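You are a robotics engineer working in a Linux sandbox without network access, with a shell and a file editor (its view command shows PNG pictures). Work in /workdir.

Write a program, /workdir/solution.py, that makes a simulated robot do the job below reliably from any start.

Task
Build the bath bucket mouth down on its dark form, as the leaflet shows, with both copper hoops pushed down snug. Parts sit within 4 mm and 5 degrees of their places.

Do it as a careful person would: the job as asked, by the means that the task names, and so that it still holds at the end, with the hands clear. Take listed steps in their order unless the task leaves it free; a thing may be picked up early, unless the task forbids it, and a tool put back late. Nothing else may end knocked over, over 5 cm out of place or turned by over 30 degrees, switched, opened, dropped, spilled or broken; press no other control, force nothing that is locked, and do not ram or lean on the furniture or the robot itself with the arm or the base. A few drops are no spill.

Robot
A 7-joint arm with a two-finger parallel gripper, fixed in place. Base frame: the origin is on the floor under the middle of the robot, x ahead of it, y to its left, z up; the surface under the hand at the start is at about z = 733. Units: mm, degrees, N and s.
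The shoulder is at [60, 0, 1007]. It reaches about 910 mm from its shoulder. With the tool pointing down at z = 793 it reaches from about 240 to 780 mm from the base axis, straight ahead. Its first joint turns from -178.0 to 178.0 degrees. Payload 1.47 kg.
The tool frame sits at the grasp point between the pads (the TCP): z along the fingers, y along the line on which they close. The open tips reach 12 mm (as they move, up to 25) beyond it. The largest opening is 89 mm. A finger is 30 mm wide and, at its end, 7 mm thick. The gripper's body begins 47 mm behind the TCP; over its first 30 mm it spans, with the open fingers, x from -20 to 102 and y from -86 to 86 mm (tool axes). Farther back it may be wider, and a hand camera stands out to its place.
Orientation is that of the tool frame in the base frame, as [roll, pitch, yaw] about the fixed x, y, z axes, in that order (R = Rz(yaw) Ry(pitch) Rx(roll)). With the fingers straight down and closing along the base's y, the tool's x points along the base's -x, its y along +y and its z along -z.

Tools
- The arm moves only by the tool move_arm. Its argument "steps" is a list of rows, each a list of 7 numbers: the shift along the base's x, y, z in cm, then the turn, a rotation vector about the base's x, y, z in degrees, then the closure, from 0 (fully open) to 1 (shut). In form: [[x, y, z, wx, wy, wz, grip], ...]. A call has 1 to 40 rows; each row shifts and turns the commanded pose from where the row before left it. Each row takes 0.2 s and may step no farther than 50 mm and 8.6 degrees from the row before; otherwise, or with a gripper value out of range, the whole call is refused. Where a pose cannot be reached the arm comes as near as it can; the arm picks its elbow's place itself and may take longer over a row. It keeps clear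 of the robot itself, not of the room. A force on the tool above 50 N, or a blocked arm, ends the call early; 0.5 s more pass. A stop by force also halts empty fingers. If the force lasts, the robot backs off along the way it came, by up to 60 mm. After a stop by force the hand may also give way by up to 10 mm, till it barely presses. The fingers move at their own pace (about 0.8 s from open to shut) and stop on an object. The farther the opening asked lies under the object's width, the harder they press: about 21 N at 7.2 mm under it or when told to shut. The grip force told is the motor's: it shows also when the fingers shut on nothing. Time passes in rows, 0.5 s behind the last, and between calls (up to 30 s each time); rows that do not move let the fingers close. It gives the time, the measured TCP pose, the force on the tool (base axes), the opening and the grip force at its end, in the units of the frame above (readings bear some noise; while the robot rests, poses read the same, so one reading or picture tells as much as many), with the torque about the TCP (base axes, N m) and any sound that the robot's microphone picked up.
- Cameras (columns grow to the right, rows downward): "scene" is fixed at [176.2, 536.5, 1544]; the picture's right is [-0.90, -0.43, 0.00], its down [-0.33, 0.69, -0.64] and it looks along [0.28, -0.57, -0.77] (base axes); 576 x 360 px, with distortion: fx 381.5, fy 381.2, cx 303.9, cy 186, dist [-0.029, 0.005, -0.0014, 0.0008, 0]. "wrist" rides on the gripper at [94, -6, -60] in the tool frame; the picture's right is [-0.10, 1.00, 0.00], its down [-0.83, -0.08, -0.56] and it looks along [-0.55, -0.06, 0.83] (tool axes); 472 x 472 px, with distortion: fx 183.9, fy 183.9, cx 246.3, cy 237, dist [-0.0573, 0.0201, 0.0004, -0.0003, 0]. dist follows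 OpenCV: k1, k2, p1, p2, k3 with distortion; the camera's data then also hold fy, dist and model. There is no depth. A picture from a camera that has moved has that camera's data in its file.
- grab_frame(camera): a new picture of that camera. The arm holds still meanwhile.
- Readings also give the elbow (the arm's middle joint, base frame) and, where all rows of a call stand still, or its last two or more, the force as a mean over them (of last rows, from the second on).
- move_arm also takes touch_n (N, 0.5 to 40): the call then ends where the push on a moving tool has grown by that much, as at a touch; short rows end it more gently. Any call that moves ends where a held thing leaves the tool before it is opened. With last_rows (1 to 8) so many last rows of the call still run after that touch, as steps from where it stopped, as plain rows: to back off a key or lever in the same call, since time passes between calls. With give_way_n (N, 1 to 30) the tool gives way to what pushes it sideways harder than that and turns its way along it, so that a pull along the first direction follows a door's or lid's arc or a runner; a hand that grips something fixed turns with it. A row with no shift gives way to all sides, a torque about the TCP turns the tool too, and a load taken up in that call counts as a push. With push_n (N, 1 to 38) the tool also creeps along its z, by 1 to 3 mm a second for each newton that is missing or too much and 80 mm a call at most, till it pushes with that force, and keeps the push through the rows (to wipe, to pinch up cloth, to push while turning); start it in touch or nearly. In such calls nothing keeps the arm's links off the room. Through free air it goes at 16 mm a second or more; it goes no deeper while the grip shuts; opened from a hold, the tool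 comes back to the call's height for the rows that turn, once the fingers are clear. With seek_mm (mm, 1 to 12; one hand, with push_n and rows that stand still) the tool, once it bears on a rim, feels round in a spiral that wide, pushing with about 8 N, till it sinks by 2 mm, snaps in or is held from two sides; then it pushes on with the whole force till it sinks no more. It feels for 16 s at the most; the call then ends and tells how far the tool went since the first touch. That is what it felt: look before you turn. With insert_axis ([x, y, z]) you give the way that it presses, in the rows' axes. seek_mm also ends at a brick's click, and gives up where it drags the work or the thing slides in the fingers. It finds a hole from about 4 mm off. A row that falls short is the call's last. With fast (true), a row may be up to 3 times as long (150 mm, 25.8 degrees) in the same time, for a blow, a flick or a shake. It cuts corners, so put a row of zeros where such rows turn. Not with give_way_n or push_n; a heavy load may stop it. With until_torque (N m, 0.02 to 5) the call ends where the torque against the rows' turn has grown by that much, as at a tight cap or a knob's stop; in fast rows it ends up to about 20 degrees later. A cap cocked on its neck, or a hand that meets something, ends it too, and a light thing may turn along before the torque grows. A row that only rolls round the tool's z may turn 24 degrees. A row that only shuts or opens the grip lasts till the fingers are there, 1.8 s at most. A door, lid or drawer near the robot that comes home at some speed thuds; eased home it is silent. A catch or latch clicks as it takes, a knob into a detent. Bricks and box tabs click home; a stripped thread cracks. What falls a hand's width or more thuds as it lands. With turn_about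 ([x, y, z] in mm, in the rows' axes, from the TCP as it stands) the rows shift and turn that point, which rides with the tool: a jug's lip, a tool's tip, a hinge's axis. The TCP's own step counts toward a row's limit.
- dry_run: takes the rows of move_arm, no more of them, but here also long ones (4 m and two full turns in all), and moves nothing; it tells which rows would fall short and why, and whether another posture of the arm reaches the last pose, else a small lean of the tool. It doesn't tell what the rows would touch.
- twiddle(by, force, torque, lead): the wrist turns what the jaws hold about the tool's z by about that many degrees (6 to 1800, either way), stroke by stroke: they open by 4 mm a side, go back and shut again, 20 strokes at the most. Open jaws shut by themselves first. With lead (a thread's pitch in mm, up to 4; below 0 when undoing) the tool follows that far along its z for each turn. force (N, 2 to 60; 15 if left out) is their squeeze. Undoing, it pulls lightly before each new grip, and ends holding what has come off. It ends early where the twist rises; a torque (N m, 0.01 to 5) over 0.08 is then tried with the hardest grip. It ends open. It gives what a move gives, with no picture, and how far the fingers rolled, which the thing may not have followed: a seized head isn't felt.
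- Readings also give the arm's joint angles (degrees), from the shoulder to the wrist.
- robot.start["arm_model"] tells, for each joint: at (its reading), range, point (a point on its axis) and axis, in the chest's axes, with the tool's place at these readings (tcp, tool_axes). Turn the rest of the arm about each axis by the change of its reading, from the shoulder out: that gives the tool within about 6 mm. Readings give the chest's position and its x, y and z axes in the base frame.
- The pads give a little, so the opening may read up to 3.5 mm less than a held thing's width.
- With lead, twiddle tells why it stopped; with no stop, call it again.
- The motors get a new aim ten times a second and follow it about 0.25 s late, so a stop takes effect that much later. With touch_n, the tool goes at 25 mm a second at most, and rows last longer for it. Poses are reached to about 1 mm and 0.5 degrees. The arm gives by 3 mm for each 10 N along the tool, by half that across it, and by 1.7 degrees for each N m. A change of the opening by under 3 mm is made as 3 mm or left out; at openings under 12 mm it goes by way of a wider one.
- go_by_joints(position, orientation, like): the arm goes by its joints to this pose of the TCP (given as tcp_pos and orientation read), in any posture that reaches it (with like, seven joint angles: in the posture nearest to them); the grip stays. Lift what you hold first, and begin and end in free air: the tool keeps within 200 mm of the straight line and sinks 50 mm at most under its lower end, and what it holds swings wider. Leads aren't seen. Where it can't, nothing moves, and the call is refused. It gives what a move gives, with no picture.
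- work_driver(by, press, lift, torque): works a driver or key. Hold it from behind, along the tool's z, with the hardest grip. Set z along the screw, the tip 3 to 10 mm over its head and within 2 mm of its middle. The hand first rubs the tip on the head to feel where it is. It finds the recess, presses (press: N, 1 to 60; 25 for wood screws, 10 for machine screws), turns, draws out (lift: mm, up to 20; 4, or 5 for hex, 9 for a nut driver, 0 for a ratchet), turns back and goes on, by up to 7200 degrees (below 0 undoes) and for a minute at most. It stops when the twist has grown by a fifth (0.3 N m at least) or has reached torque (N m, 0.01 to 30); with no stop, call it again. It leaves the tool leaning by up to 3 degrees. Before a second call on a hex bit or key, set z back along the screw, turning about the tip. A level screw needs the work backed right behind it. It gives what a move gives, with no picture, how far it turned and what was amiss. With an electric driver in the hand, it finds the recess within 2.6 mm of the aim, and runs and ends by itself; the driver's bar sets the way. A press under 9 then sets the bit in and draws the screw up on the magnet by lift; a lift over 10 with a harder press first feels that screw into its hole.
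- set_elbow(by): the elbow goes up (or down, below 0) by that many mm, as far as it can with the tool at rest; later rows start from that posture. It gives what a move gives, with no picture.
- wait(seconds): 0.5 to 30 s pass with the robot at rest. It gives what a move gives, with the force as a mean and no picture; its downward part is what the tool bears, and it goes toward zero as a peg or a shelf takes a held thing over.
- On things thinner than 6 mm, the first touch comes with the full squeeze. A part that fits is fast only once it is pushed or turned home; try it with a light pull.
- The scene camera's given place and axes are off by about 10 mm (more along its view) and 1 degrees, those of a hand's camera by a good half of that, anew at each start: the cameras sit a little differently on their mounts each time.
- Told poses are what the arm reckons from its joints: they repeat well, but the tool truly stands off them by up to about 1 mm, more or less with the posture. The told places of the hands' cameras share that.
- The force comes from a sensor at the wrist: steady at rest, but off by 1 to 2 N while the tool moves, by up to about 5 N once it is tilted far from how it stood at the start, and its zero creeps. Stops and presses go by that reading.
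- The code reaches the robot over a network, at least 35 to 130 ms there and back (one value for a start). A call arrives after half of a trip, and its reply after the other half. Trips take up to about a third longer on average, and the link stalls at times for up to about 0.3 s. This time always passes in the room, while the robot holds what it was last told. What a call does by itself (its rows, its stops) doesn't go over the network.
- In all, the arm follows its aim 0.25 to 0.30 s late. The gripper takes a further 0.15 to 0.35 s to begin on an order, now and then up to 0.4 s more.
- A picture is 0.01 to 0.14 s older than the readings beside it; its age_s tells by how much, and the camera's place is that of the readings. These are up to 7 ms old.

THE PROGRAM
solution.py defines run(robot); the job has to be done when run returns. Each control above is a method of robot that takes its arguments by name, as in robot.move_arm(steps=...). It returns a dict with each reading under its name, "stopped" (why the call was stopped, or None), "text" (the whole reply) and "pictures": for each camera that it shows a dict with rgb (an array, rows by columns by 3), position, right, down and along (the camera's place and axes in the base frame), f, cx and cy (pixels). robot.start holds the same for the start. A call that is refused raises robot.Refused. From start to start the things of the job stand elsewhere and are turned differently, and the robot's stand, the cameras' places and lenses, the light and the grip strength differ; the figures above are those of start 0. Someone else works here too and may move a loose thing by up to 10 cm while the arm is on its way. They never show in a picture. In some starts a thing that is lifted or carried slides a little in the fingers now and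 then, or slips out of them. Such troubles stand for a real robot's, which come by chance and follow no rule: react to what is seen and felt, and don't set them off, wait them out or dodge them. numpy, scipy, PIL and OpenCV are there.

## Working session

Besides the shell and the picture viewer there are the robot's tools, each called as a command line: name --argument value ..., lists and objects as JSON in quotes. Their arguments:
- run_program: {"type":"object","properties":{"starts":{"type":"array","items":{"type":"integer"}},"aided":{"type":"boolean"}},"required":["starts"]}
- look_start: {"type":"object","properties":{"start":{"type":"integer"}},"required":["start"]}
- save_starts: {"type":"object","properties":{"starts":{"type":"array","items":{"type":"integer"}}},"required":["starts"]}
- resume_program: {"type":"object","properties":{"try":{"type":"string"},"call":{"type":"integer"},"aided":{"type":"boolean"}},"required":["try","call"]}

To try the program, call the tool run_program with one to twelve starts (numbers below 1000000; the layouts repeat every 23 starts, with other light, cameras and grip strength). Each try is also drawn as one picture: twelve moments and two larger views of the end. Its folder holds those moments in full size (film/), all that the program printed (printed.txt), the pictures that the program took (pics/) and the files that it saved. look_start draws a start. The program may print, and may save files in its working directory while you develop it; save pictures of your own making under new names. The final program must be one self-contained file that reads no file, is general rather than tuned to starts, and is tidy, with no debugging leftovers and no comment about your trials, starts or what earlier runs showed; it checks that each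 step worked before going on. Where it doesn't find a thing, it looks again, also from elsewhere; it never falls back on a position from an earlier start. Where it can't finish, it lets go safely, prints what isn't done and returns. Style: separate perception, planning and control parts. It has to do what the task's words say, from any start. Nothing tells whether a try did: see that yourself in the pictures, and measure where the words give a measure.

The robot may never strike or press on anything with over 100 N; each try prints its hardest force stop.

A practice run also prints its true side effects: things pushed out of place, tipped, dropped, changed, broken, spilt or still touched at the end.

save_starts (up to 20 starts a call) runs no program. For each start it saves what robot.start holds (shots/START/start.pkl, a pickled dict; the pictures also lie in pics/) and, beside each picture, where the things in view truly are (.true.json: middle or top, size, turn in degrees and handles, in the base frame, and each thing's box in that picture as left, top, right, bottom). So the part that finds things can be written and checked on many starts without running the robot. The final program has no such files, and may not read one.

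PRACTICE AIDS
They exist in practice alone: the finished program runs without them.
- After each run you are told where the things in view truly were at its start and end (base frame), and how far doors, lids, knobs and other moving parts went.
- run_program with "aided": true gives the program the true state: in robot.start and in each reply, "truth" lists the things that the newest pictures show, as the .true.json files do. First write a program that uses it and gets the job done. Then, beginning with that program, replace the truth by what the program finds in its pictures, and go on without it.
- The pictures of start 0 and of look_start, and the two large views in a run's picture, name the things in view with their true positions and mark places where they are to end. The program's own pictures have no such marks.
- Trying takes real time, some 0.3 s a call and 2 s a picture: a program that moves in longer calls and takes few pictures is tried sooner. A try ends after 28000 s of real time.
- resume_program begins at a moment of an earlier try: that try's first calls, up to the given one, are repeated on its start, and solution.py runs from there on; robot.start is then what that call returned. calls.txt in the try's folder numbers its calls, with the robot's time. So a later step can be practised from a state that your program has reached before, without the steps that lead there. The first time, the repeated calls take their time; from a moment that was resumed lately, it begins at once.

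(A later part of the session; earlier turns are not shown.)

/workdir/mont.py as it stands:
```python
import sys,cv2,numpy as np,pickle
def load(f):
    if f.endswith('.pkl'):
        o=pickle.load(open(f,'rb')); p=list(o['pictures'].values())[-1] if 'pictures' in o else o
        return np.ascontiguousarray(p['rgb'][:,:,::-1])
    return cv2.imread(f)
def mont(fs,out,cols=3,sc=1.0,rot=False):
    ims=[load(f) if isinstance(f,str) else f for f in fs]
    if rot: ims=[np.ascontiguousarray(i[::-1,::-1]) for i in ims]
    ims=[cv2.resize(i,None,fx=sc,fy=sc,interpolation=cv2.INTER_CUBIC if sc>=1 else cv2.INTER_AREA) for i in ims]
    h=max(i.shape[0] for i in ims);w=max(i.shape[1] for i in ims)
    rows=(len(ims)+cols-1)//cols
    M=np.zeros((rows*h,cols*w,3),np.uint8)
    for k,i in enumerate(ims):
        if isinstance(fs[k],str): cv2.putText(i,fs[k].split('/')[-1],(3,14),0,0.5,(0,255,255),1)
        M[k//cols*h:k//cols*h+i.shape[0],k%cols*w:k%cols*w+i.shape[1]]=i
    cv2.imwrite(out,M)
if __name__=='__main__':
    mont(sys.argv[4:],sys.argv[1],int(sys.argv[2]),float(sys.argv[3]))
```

View /workdir/v/a.png

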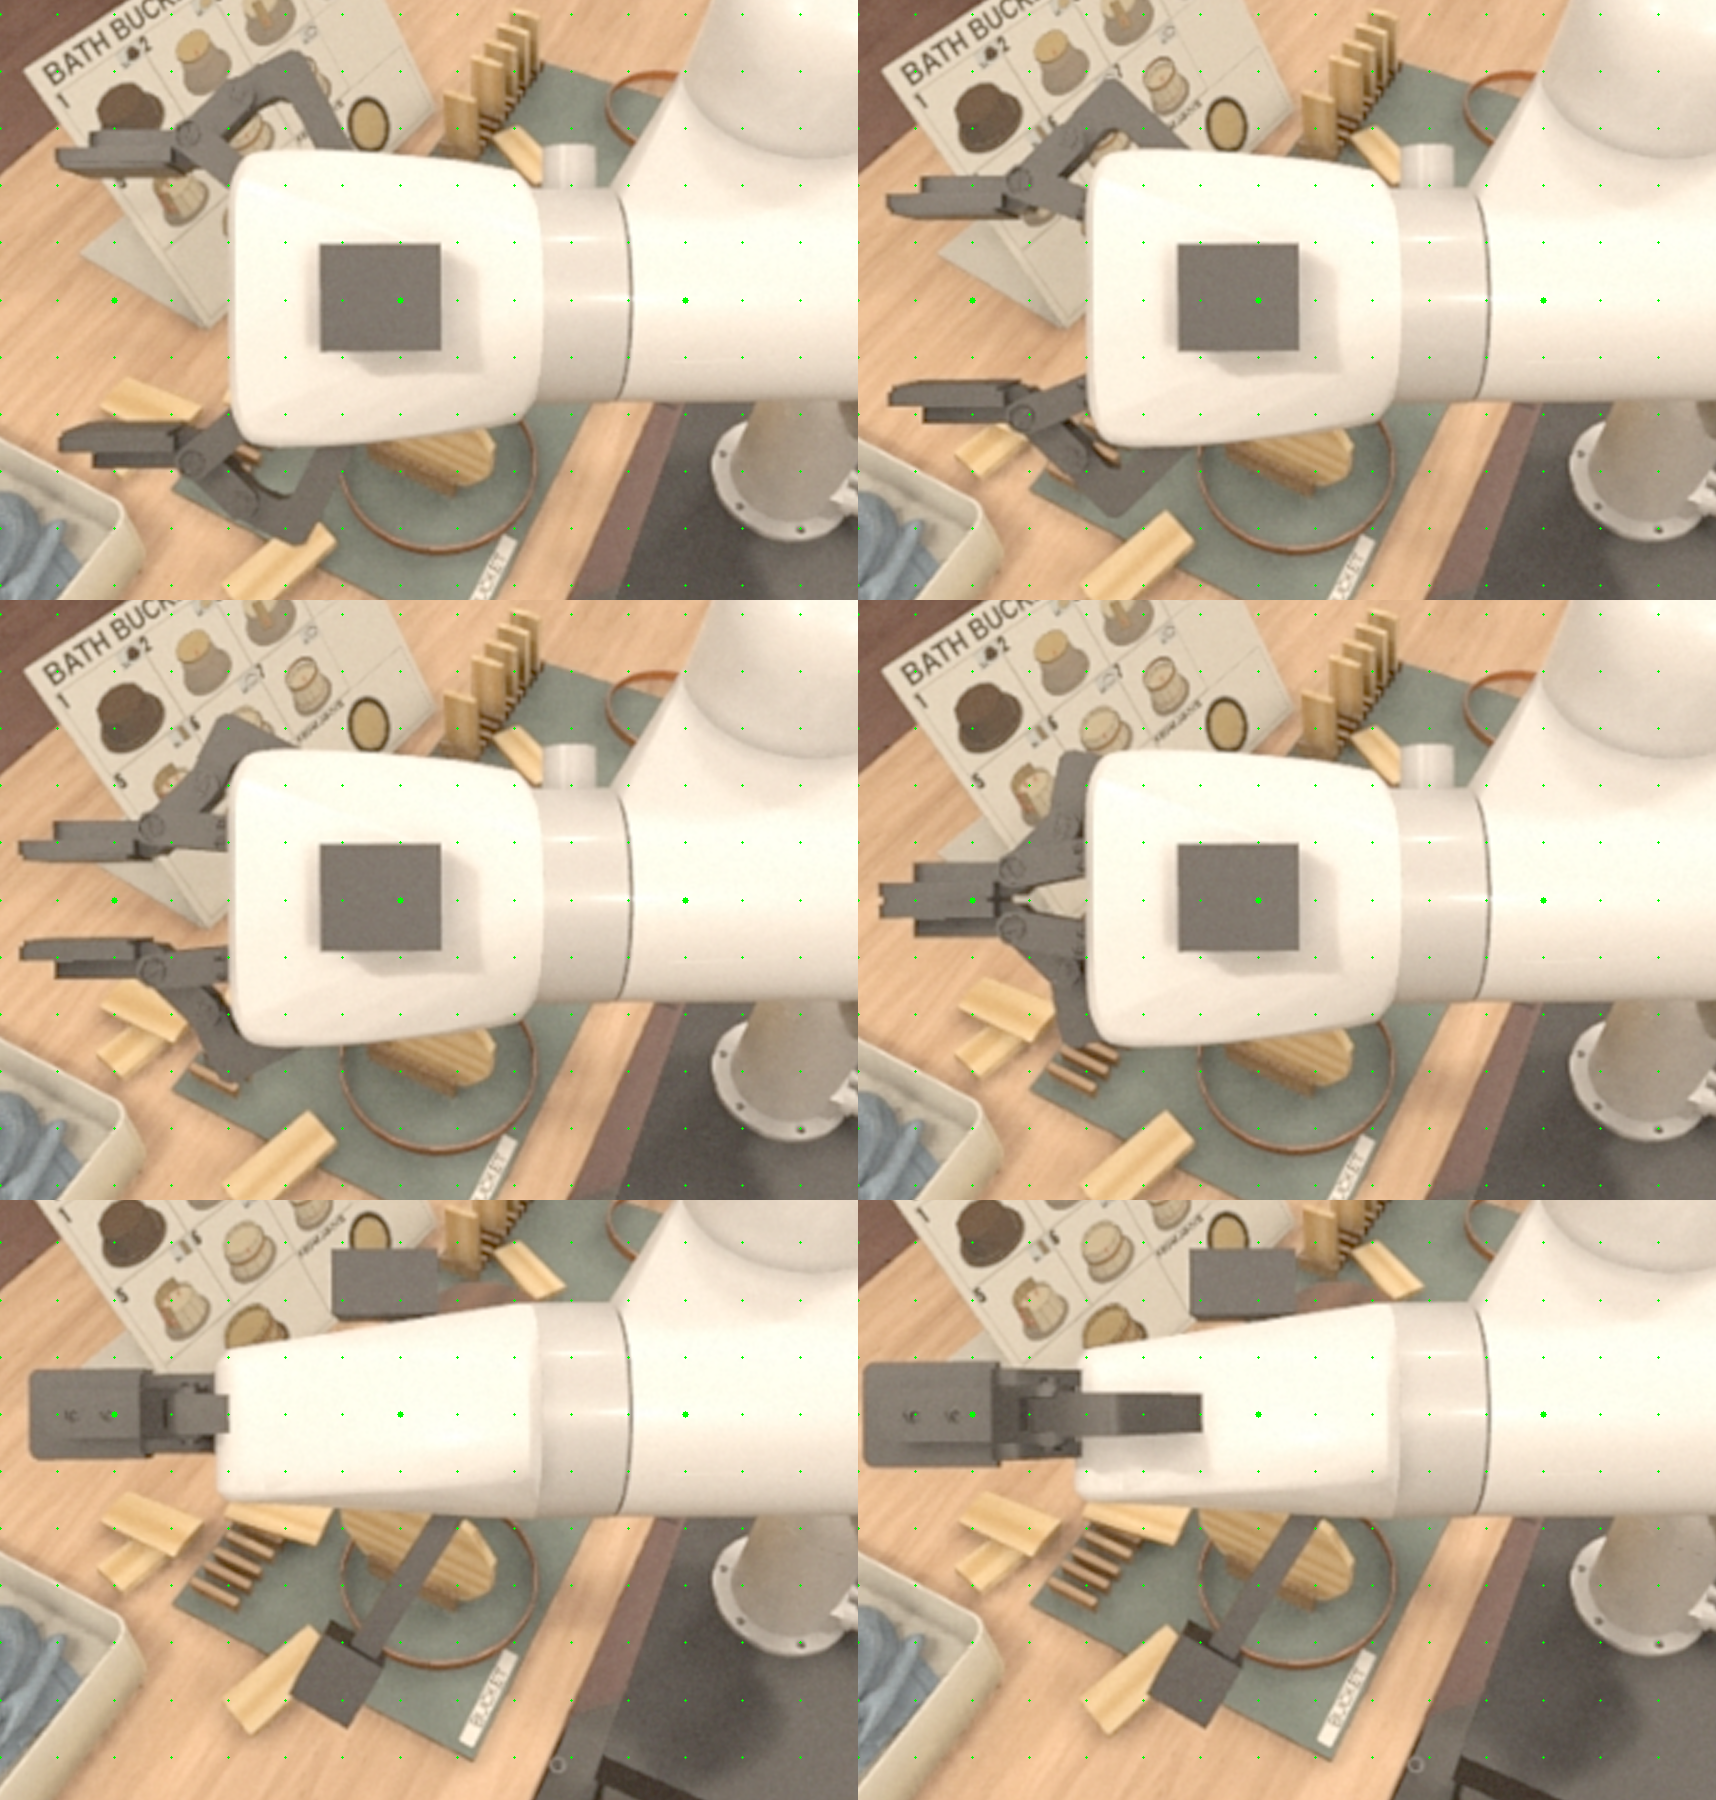

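```bash
cd /workdir; mkdir -p src; cat > src/00_base.py <<'EOF'
"""Builds a stave bucket mouth down on its form: bottom, twelve staves, two hoops.

Lengths are in mm, angles in degrees and forces in N. A pose is a 4 x 4 matrix in the base frame.
"""
import itertools

import cv2
import numpy as np
from scipy import ndimage
from scipy.spatial import ConvexHull
from scipy.spatial.transform import Rotation

# ======================================================================================
# Geometry
# ======================================================================================

UP = np.array([0.0, 0.0, 1.0])


class Trouble(Exception):
    """A step did not work out."""


def unit(v):
    v = np.asarray(v, float)
    return v / np.maximum(np.linalg.norm(v, axis=-1, keepdims=True), 1e-12)


def wrap(angle, period=360.0):
    return (angle + period / 2) % period - period / 2


def heading(v):
    return float(np.degrees(np.arctan2(v[1], v[0])))


def level(angle):
    """The horizontal unit vector(s) with this heading."""
    a = np.radians(angle)
    return np.stack([np.cos(a), np.sin(a), np.zeros_like(a)], -1)


def angle_between(a, b):
    return float(np.degrees(np.arccos(np.clip(unit(a) @ unit(b), -1, 1))))


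def shift(x, y, z):
    pose = np.eye(4)
    pose[:3, 3] = x, y, z
    return pose


def turn(x, y, z):
    """The rotation by this rotation vector."""
    pose = np.eye(4)
    pose[:3, :3] = cv2.Rodrigues(np.radians([x, y, z]))[0]
    return pose


def inverse(pose):
    out = np.eye(4)
    out[:3, :3] = pose[:3, :3].T
    out[:3, 3] = -pose[:3, 3] @ pose[:3, :3]
    return out


def apply(pose, points):
    return np.asarray(points, float) @ pose[:3, :3].T + pose[:3, 3]


def frame(origin, z, x=None, y=None):
    """The pose with this z axis, and its x or y axis as near as can be to the given one."""
    z = unit(z)
    y = unit(np.cross(z, x if y is None else np.cross(y, z)))
    pose = np.eye(4)
    pose[:3] = np.column_stack([np.cross(y, z), y, z, origin])
    return pose


def difference(a, b):
    """The shift and the rotation vector, in base axes, that take pose a to pose b."""
    spin = Rotation.from_matrix(b[:3, :3] @ a[:3, :3].T).as_rotvec(degrees=True)
    return b[:3, 3] - a[:3, 3], spin


def moved(pose, offset, spin=(0, 0, 0)):
    """The pose shifted, and turned about its own origin, in base axes."""
    out = turn(*spin) @ pose
    out[:3, 3] = pose[:3, 3] + offset
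    return out


def between(a, b, step, step_angle):
    """Evenly spaced poses on the straight way from a (left out) to b."""
    offset, spin = difference(a, b)
    count = int(np.ceil(max(np.linalg.norm(offset) / step, np.linalg.norm(spin) / step_angle, 1)))
    return [moved(a, offset * k / count, spin * k / count) for k in range(1, count + 1)]


def pose_of(reading):
    pose = shift(*reading["tcp_pos"])
    pose[:3, :3] = Rotation.from_euler("xyz", reading["orientation"], degrees=True).as_matrix()
    return pose


EOF
cat > kin.py <<'EOF'
class Kinematics:
    """The arm's joints, from the model that the robot tells."""

    def __init__(self, start):
        model = start["arm_model"]
        chest = shift(*start["chest position"])
        chest[:3, :3] = np.transpose(start["chest axes"])
        self.rest = np.array(model["at"])
        self.low, self.high = np.transpose(model["range"])
        self.points = apply(chest, model["point"])
        self.axes = unit(model["axis"] @ chest[:3, :3].T)
        self.tool = chest @ frame(model["tcp"], model["tool_axes"][2], x=model["tool_axes"][0])

    def forward(self, joints):
        """The tool's pose, and a point on and the direction of each joint's axis."""
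        spin, offset = np.eye(3), np.zeros(3)
        points, axes = np.empty((7, 3)), np.empty((7, 3))
        for k, angle in enumerate(np.radians(joints - self.rest)):
            points[k], axes[k] = spin @ self.points[k] + offset, spin @ self.axes[k]
            spin = spin @ cv2.Rodrigues(self.axes[k] * angle)[0]
            offset = points[k] - spin @ self.points[k]
        pose = shift(*offset)
        pose[:3, :3] = spin
        return pose @ self.tool, points, axes

    def solve(self, pose, joints, upright=False, rounds=12):
        """The joints nearest to the given ones that reach the pose, or None."""
        joints = np.array(joints, float)
        for _ in range(rounds):
            now, points, axes = self.forward(joints)
            spin = cv2.Rodrigues(pose[:3, :3] @ now[:3, :3].T)[0].ravel()
            error = np.r_[(pose[:3, 3] - now[:3, 3]) / 300, spin]
            if np.abs(error).max() < 0.002:
                return joints
            jacobian = np.vstack([np.cross(axes, now[:3, 3] - points).T / 300, axes.T])
            if upright:
                jacobian[:, 2] = 0
            step = jacobian.T @ np.linalg.solve(jacobian @ jacobian.T + 0.001 * np.eye(6), error)
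            joints += np.degrees(step / max(1, np.abs(step).max() / 0.5))
        return None

    def posture(self, pose):
        wrist = apply(pose, [0, 0, -247])
        seed = np.array([heading(wrist - self.points[0]), 15, 0, 110, 0, 60, 0.0])
        now = self.forward(seed)[0]
        swing = np.cross(now[:3, 2], pose[:3, 2])
        now = turn(*(unit(swing) * angle_between(now[:3, 2], pose[:3, 2]))) @ now
        seed[6] = heading(pose[:3, 0] @ now[:3, :3])
        joints = self.solve(pose, seed, upright=True, rounds=40)
        return None if joints is None else wrap(joints)

import pickle
class Arm:
    def __init__(s,robot):
        s.r=robot; s.kin=Kinematics(robot.start); s.take(robot.start); s.aim=s.pose.copy(); s.g=0.; s.log=[]
        w=robot.start['pictures']['wrist']
        s.mount=inverse(s.pose)@frame(w['position'],w['along'],x=w['right'])
    def take(s,o): s.o=o; s.pose=pose_of(o); s.q=np.array(o['joint angles'])
    def jump(s,T):
        q=s.kin.posture(T)
        if q is None: print('no ik',T[:3,3]); return False
        try: o=s.r.go_by_joints(position=T[:3,3].tolist(),orientation=Rotation.from_matrix(T[:3,:3]).as_euler('xyz',degrees=True).tolist(),like=q.tolist())
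        except s.r.Refused as e: print('refused',e); return False
        s.take(o); s.aim=T.copy()
        if o['stopped']: print('STOP',o['stopped']); s.aim=s.pose.copy()
        return True
    def go(s,T=None,gap=None,step=45,hold=0,**kw):
        T=s.aim if T is None else T
        if gap is not None: s.g=float(np.clip(1-gap/89,0,1))
        n=len(between(s.aim,T,step,8)); d,w=difference(s.aim,T)
        rows=[[*(d/n/10).tolist(),*(w/n).tolist(),s.g]]*n+[[0]*6+[s.g]]*hold
        for i in range(0,len(rows),40):
            o=s.r.move_arm(steps=rows[i:i+40],**kw); s.take(o)
            if o['stopped']: break
        if o['stopped']: s.aim=s.pose.copy(); print('STOP',o['stopped'])
        else: s.aim=T.copy()
        return o
    def eye(s,eye,target,down): return frame(eye,np.subtract(target,eye),y=down)@inverse(s.mount)
    def hop(s,T,z=980):
        s.go(moved(s.aim,[0,0,max(0,z-s.aim[2,3])]))
        if not s.jump(moved(T,[0,0,max(0,z-T[2,3])])): return False
        s.go(T,hold=1); return True
    def snap(s,name='',cam='wrist'):
        o=s.r.grab_frame(camera=cam); s.log.append(dict(name=name,cam=cam,pic=o['pictures'][cam],pose=s.pose.copy(),aim=s.aim.copy(),gap=s.o['finger_gap'],q=s.q,truth=o.get('truth'))); return o
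    def save(s): pickle.dump(s.log,open('log.pkl','wb'))
EOF
cat > exp.py <<'EOF'
def run(robot):
    a=Arm(robot)
    T=robot.start['truth']; f=[x for x in T if 'form' in x['name']][0]
    M=shift(*f['centre'][:2],f['foot_top_z'][0])@turn(0,0,f['yaw']+90)
    def tool(p,yaw,pitch=0,roll=0): return M@shift(*p)@turn(0,0,yaw)@turn(180,0,0)@turn(0,pitch,0)@turn(roll,0,0)
    for yaw in (-150,-90,-30,30,90,150):
        a.hop(tool(level(yaw)*10+[0,0,200],yaw),z=940); a.snap('cal')
        if abs(yaw)>40:
            a.go(tool(level(yaw)*30+[0,0,200],yaw,25),hold=1); a.snap('cal')
            a.go(tool(level(yaw)*130+[0,0,190],yaw,-15),hold=1); a.snap('cal')
    for yaw in (-150,-90):
        a.hop(tool(level(yaw)*10+[0,0,115],yaw),z=940); a.snap('groove')
        a.go(tool(level(yaw)*160+[0,0,120],yaw,-20),hold=1); a.snap('side')
        a.go(tool(level(yaw)*150+[0,0,50],yaw,-35),hold=1); a.snap('side')
    for yaw in (-170,-110,170):
        a.hop(tool([15,-195,70],yaw),z=940); a.snap('stave')
        a.go(tool(level(yaw)*50+[15,-195,40],yaw,-35),hold=1); a.snap('stave')
    a.hop(tool([30,-240,60],-170,-40),z=940); a.snap('rack')
    a.go(tool([30,-310,60],-170,-40)); a.snap('rack')
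    a.hop(tool([104,-270,150],-90,10),z=940); a.snap('rack')
    a.hop(tool([-100,-290,60],90,-30),z=940); a.snap('hoop')
    a.hop(tool([-100,-330,130],90,20),z=940); a.snap('hoop')
    a.hop(tool([10,410,80],90,0),z=1000); a.snap('stave2')
    a.go(tool([10,470,40],90,-35)); a.snap('stave2')
    a.hop(tool([-30,410,50],160,-30),z=1000); a.snap('stave2')
    a.hop(tool([104,300,150],90,10),z=1000); a.snap('rack2')
    a.hop(tool([-56,160,180],-90,-20),z=1000); a.snap('bottom')
    a.hop(tool([-56,360,130],90,-30),z=1000); a.snap('bottom')
    for p in ([0,0,84],[-90,-170,0],[180,-400,-8]):
        a.hop(tool(np.add(p,[0,0,36]),-120),z=1000); a.go(gap=0,hold=5); a.snap('closed')
        o=a.go(moved(a.aim,[0,0,-18]),step=0.7,touch_n=3); print(o['text'])
        o=a.go(moved(a.aim,[0,0,10]),hold=2); print(o['tcp_pos'],a.aim[:3,3],o['force'])
    a.save()
EOF
cat src/00_base.py kin.py exp.py > solution.py
```

```text
(no output)
```

run_program --starts '[0]' --aided true

```text
start 0: the program ran to its end; ended at 177 s after 133 calls; force stops 0; side effects: none; picture: runs/005_start0/film.png
truly, at the start (base frame, mm): bucket bottom middle [377.0, 135.0, 817.0], turned 178.0 degrees; bucket stave middle [445.0, 8.0, 746.0], turned -2.0 degrees; bucket stave middle [534.0, 67.0, 790.0], turned 87.0 degrees; bucket stave middle [634.0, 211.0, 738.0], turned 129.0 degrees; bucket stave middle [529.0, 134.0, 765.0], turned -173.0 degrees; bucket stave middle [647.0, 189.0, 746.0], turned -42.0 degrees; bucket stave middle [445.0, 275.0, 744.0], turned -66.0 degrees; bucket stave middle [519.0, -290.0, 790.0], turned -92.0 degrees; bucket stave middle [441.0, -317.0, 746.0], turned 171.0 degrees; bucket stave middle [516.0, -365.0, 790.0], turned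 -92.0 degrees; bucket stave middle [515.0, -403.0, 790.0], turned -92.0 degrees; bucket stave middle [513.0, -440.0, 790.0], turned -92.0 degrees; bucket stave middle [511.0, -478.0, 790.0], turned -92.0 degrees; large copper hoop middle [360.0, 122.0, 749.0], turned 155.0 degrees; small copper hoop middle [296.0, -471.0, 747.0], turned -144.0 degrees; bucket form middle [423.0, -126.0, 783.0], turned -92.0 degrees
truly, at the end (base frame, mm): bucket bottom middle [377.0, 135.0, 817.0], turned 178.0 degrees; bucket stave middle [445.0, 8.0, 746.0], turned -2.0 degrees; bucket stave middle [534.0, 67.0, 790.0], turned 87.0 degrees; bucket stave middle [634.0, 211.0, 738.0], turned 129.0 degrees; bucket stave middle [529.0, 134.0, 765.0], turned -173.0 degrees; bucket stave middle [647.0, 189.0, 746.0], turned -42.0 degrees; bucket stave middle [445.0, 275.0, 744.0], turned -66.0 degrees; bucket stave middle [519.0, -290.0, 790.0], turned -92.0 degrees; bucket stave middle [441.0, -317.0, 746.0], turned 171.0 degrees; bucket stave middle [516.0, -365.0, 790.0], turned -92.0 degrees; bucket stave middle [515.0, -403.0, 790.0], turned -92.0 degrees; bucket stave middle [513.0, -440.0, 790.0], turned -92.0 degrees; bucket stave middle [511.0, -478.0, 790.0], turned -92.0 degrees; large copper hoop middle [360.0, 122.0, 749.0], turned 155.0 degrees; small copper hoop middle [296.0, -471.0, 747.0], turned -144.0 degrees; bucket form middle [423.0, -126.0, 783.0], turned -92.0 degrees
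STOP stopped in row 20: the force on the tool changed by as much as was asked; the commanded pose now lies on the row's line, as far along as the tool got
time_s: 152.1
tcp_pos: [422.6, -126.4, 848.7]
orientation: [180.0, 0.0, -122.0]
force: [0.0, -0.1, 0.6]
torque: [0.02, 0.01, 0.0]
finger_gap: 0.0
grip_force: 17.0
joint angles: [-17.2, -5.3, -2.0, 144.4, -0.3, 40.9, 103.0]
elbow: [83.1, -8.8, 1304.0]
joints allow a turn about the tool's z of: [70.0, -280.0]
chest position: [-0.0, 0.1, 1007.0]
chest axes: [[1.0, 0.0, 0.0], [0.0, 1.0, 0.0], [0.0, 0.0, 1.0]]
stopped in row 20: the force on the tool changed by as much as was asked; the commanded pose now lies on the row's line, as far along as the tool got
[423.1, -126.1, 858.7] [ 422.6 -126.4  858.7] [0.1, -0.2, 0.0]
STOP stopped in row 20: the force on the tool changed by as much as was asked; the commanded pose now lies on the row's line, as far along as the tool got
time_s: 165.8
tcp_pos: [327.5, -292.5, 765.2]
orientation: [180.0, 0.1, -122.0]
force: [0.1, -0.1, 0.4]
torque: [0.01, 0.01, 0.0]
finger_gap: 0.0
grip_force: 17.5
joint angles: [-44.8, 9.8, -2.7, 144.4, 1.2, 25.7, 73.5]
elbow: [130.0, -72.9, 1287.0]
joints allow a turn about the tool's z of: [110.0, -290.0]
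chest position: [-0.0, 0.1, 1007.0]
chest axes: [[1.0, 0.0, 0.0], [0.0, 1.0, 0.0], [0.0, 0.0, 1.0]]
stopped in row 20: the force on the tool changed by as much as was asked; the commanded pose now lies on the row's line, as far along as the tool got
[327.7, -293.3, 775.1] [ 327.5 -292.5  775.2] [0.0, -0.2, -0.1]
no ik [ 588.93055018 -532.03824021 1000.        ]
time_s: 176.3
tcp_pos: [327.6, -292.6, 982.2]
orientation: [180.0, 0.1, -122.0]
force: [0.0, -0.3, 0.0]
torque: [0.05, -0.01, 0.0]
finger_gap: 0.0
grip_force: 17.2
joint angles: [-43.3, -14.5, -3.9, 129.6, -1.0, 64.9, 75.3]
elbow: [40.9, 13.0, 1303.9]
joints allow a turn about the tool's z of: [100.0, -260.0]
chest position: [-0.0, 0.1, 1007.0]
chest axes: [[1.0, 0.0, 0.0], [0.0, 1.0, 0.0], [0.0, 0.0, 1.0]]
[327.6, -292.6, 991.9] [ 327.5 -292.5  992. ] [0.1, -0.2, -0.1]
```

```bash
cd /workdir; python3 -c "
from mont import *
L=pickle.load(open('runs/005_start0/log.pkl','rb'))
ims=[l['pic']['rgb'][:380,:,::-1].copy() for l in L]
for k,i in enumerate(ims): cv2.putText(i,str(k),(5,30),0,1,(0,255,255),2)
mont(ims[14:38],'v/a.png',4,0.9)
"
```

```text
(no output)
```

View /workdir/v/a.png

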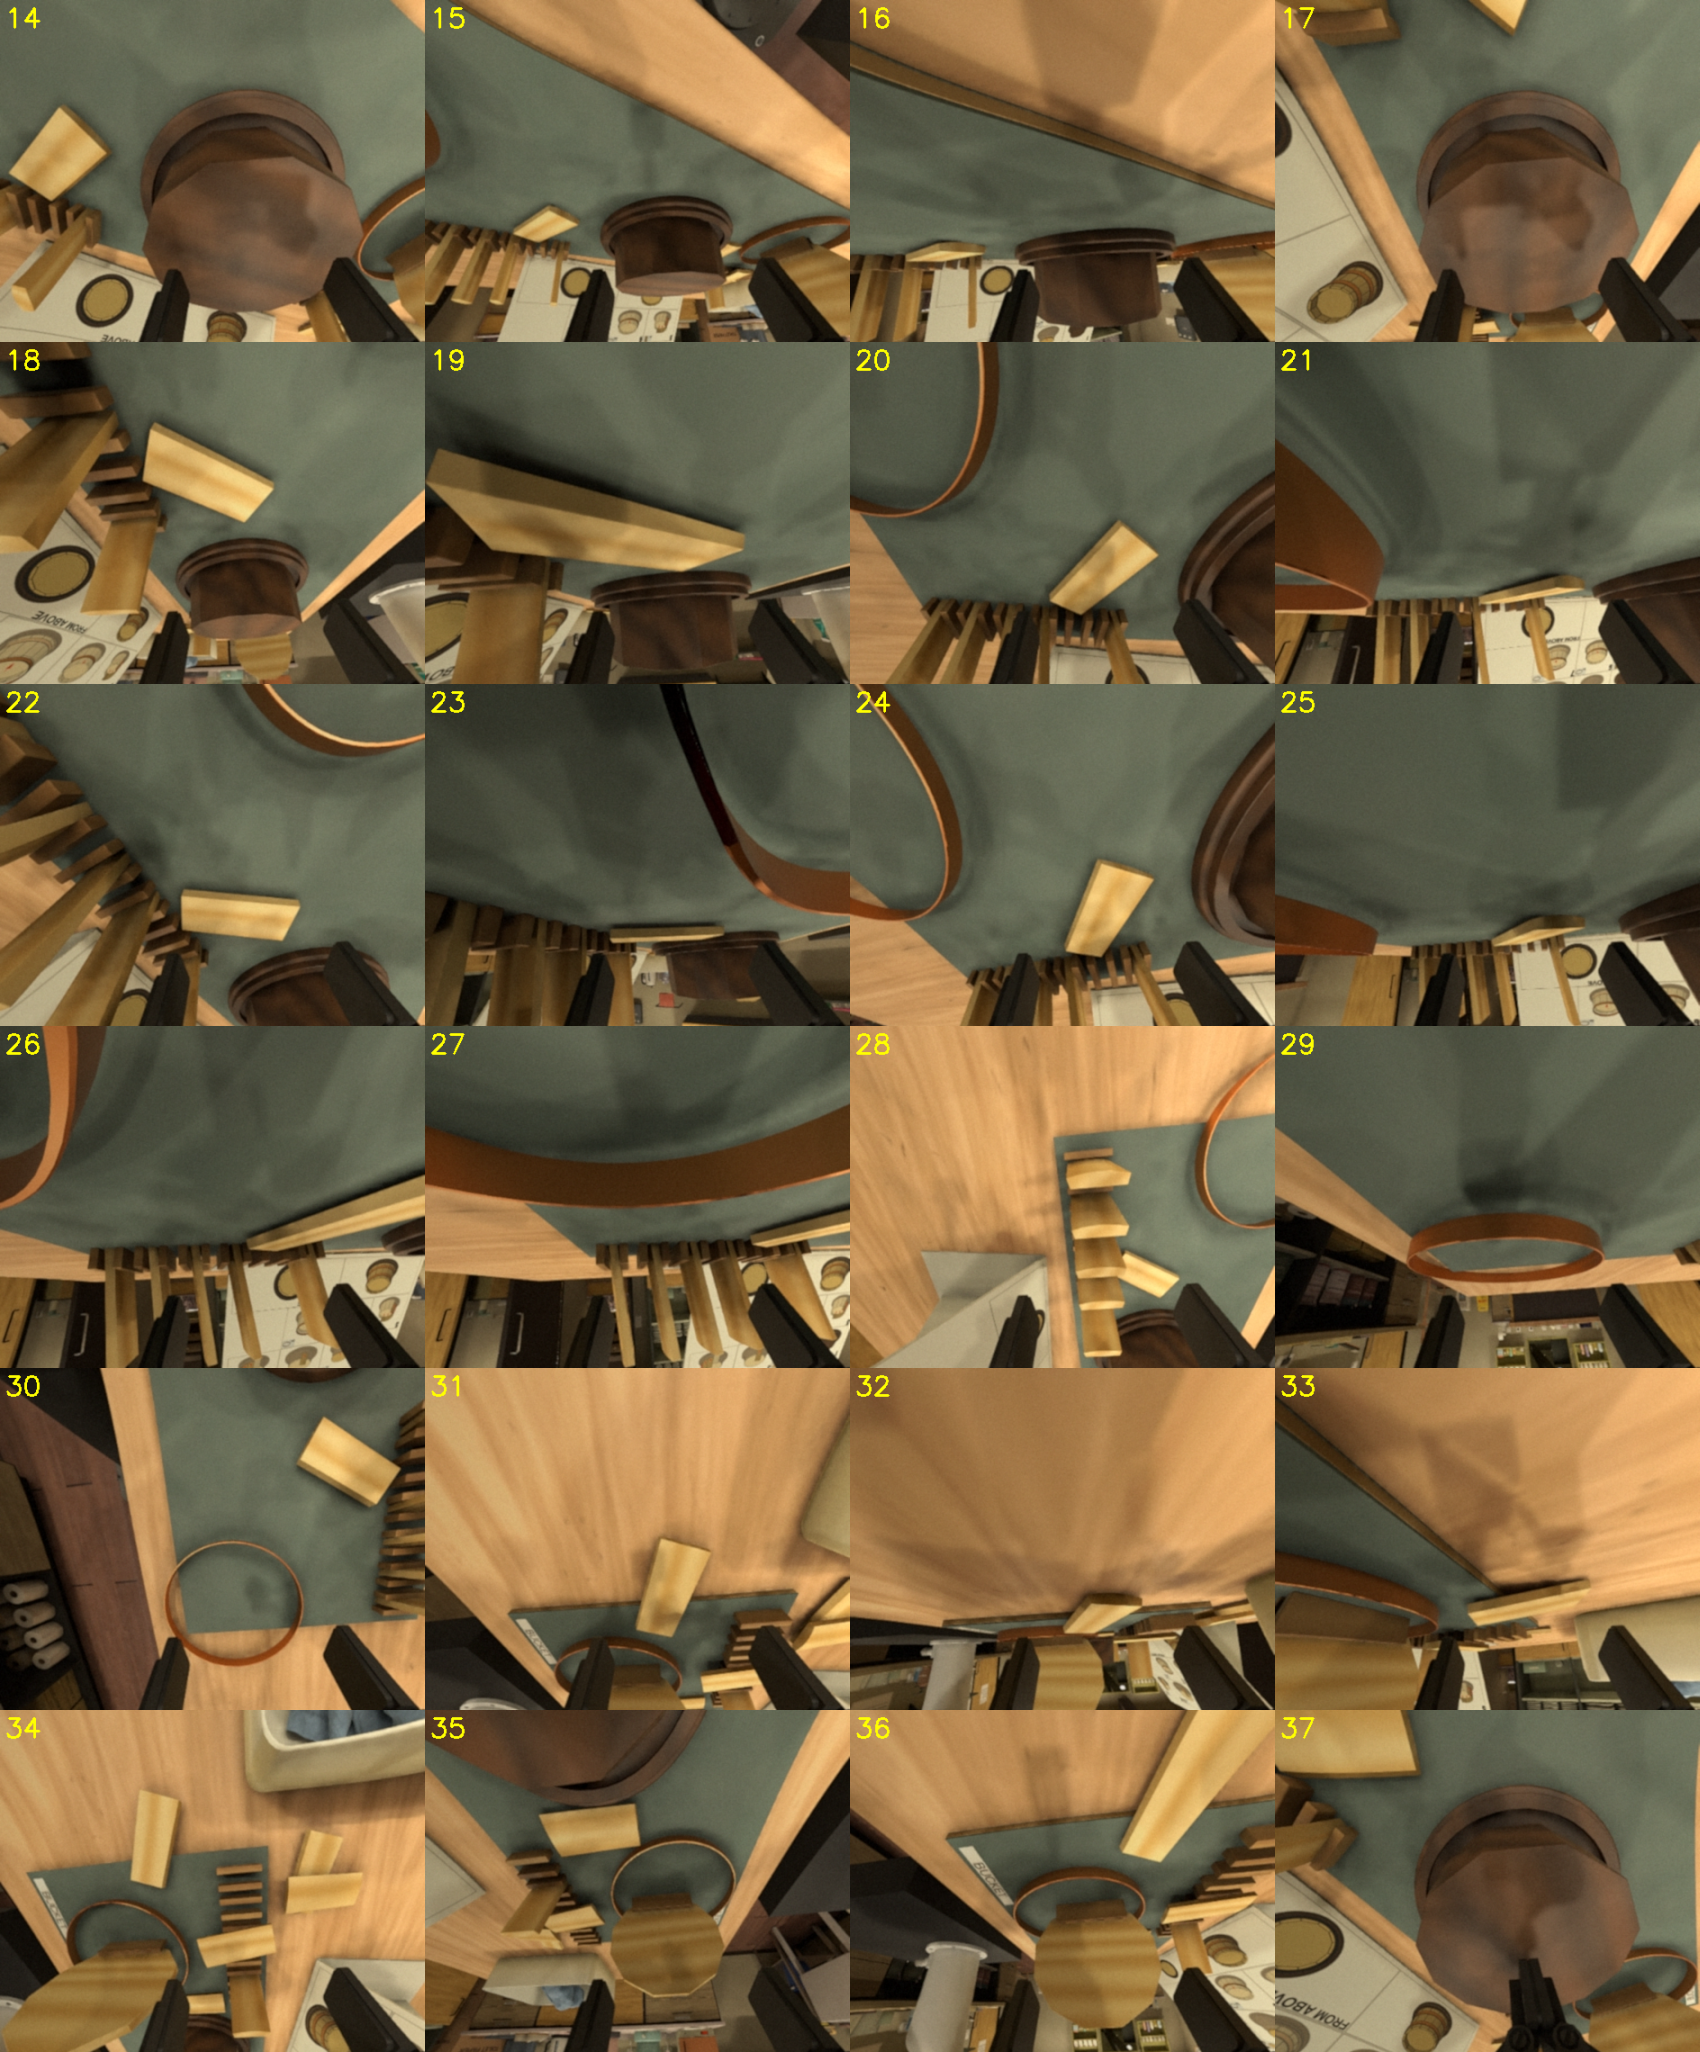

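```bash
cd /workdir; cat > ba.py <<'EOF'
exec(open('src/00_base.py').read())
import pickle,sys
from scipy.optimize import least_squares
np.set_printoptions(precision=2,suppress=True,linewidth=200)
L=pickle.load(open('runs/005_start0/log.pkl','rb'))
sift=cv2.SIFT_create(contrastThreshold=0.015)
for l in L:
    p=l['pic']; l['C']=frame(p['position'],p['along'],x=p['right'])
    K=np.array([[p['f'],0,p['cx']],[0,p['fy'],p['cy']],[0,0,1]])
    k,d=sift.detectAndCompute(cv2.cvtColor(p['rgb'],cv2.COLOR_RGB2GRAY),None)
    uv=np.array([x.pt for x in k])-0.25
    x=cv2.undistortPointsIter(uv[:,None],K,p['dist'],None,None,(3,30,1e-6))[:,0]
    l['r']=unit(np.c_[x,np.ones(len(x))]); l['d']=d
print(np.std([np.r_[difference(inverse(L[0]['pose'])@L[0]['C'],inverse(l['pose'])@l['C'])] for l in L],0))
print('aim err',np.std([np.r_[difference(l['aim'],l['pose'])] for l in L],0))
bf=cv2.BFMatcher(); I=[];J=[];A=[];B=[]
for i in range(len(L)):
    for j in range(i):
        for m,n in bf.knnMatch(L[i]['d'],L[j]['d'],2):
            if m.distance<0.75*n.distance: I.append(i);J.append(j);A.append(L[i]['r'][m.queryIdx]);B.append(L[j]['r'][m.trainIdx])
I,J,A,B=map(np.array,(I,J,A,B)); C=np.array([l['C'] for l in L])
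def cams(x):
    D=shift(*x[:3])@turn(*x[3:6]); c=C@D
    if len(x)>6: c=np.array([ci@shift(*e[:3])@turn(*e[3:]) for ci,e in zip(c,x[6:].reshape(-1,6))])
    return c
def res(x):
    c=cams(x); a=np.einsum('nij,nj->ni',c[I,:3,:3],A); b=np.einsum('nij,nj->ni',c[J,:3,:3],B); t=unit(c[J,:3,3]-c[I,:3,3])
    r=184*(np.cross(a,b)*t).sum(1)/np.sqrt((np.cross(a,t)**2).sum(1)+(np.cross(b,t)**2).sum(1)+1e-9)
    return r if len(x)==6 else np.r_[r,(x[6:].reshape(-1,6)/[1,1,1,.2,.2,.2]).ravel()*0.3]
k=np.abs(res(np.zeros(6)))<12; I,J,A,B=I[k],J[k],A[k],B[k]; print(len(I))
x=np.zeros(6)
for s in (3,1,.4): x=least_squares(res,x,loss='cauchy',f_scale=s).x; print(x,np.median(np.abs(res(x))))
pickle.dump(x,open('he0.pkl','wb'))
y=least_squares(res,np.r_[x,np.zeros(6*len(L))],loss='cauchy',f_scale=.4,max_nfev=10).x; print(y[:6],np.median(np.abs(res(y))),y[6:].reshape(-1,6).std(0))
EOF
python3 ba.py; python3 -c "
from mont import *
L=pickle.load(open('runs/005_start0/log.pkl','rb'))
def c(k,x,y,w=200,h=130): return (255*(L[k]['pic']['rgb'][y:y+h,x:x+w,::-1]/255.)**0.6).astype(np.uint8)
mont([c(16,175,235),c(17,160,85),c(28,200,105),c(27,170,215),c(35,170,130,200,200),c(20,0,250)],'v/a.png',2,4)
"
```

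```text
[0.13 0.2  0.18 0.05 0.07 0.03]
aim err [0.4  0.3  0.36 0.1  0.11 0.08]
9004
[-3.16 -4.4   6.41  0.01 -0.21  0.24] 1.0450633421408688
[-4.43 -4.28  7.82  0.1  -0.04  0.19] 1.0078133601706485
[-4.58 -4.32  8.31  0.12 -0.02  0.19] 1.0004056483379762
[-3.77 -3.69  6.27  0.05 -0.26  0.46] 0.8087541115812786 [1.43 1.16 1.79 0.23 0.26 0.18]
```

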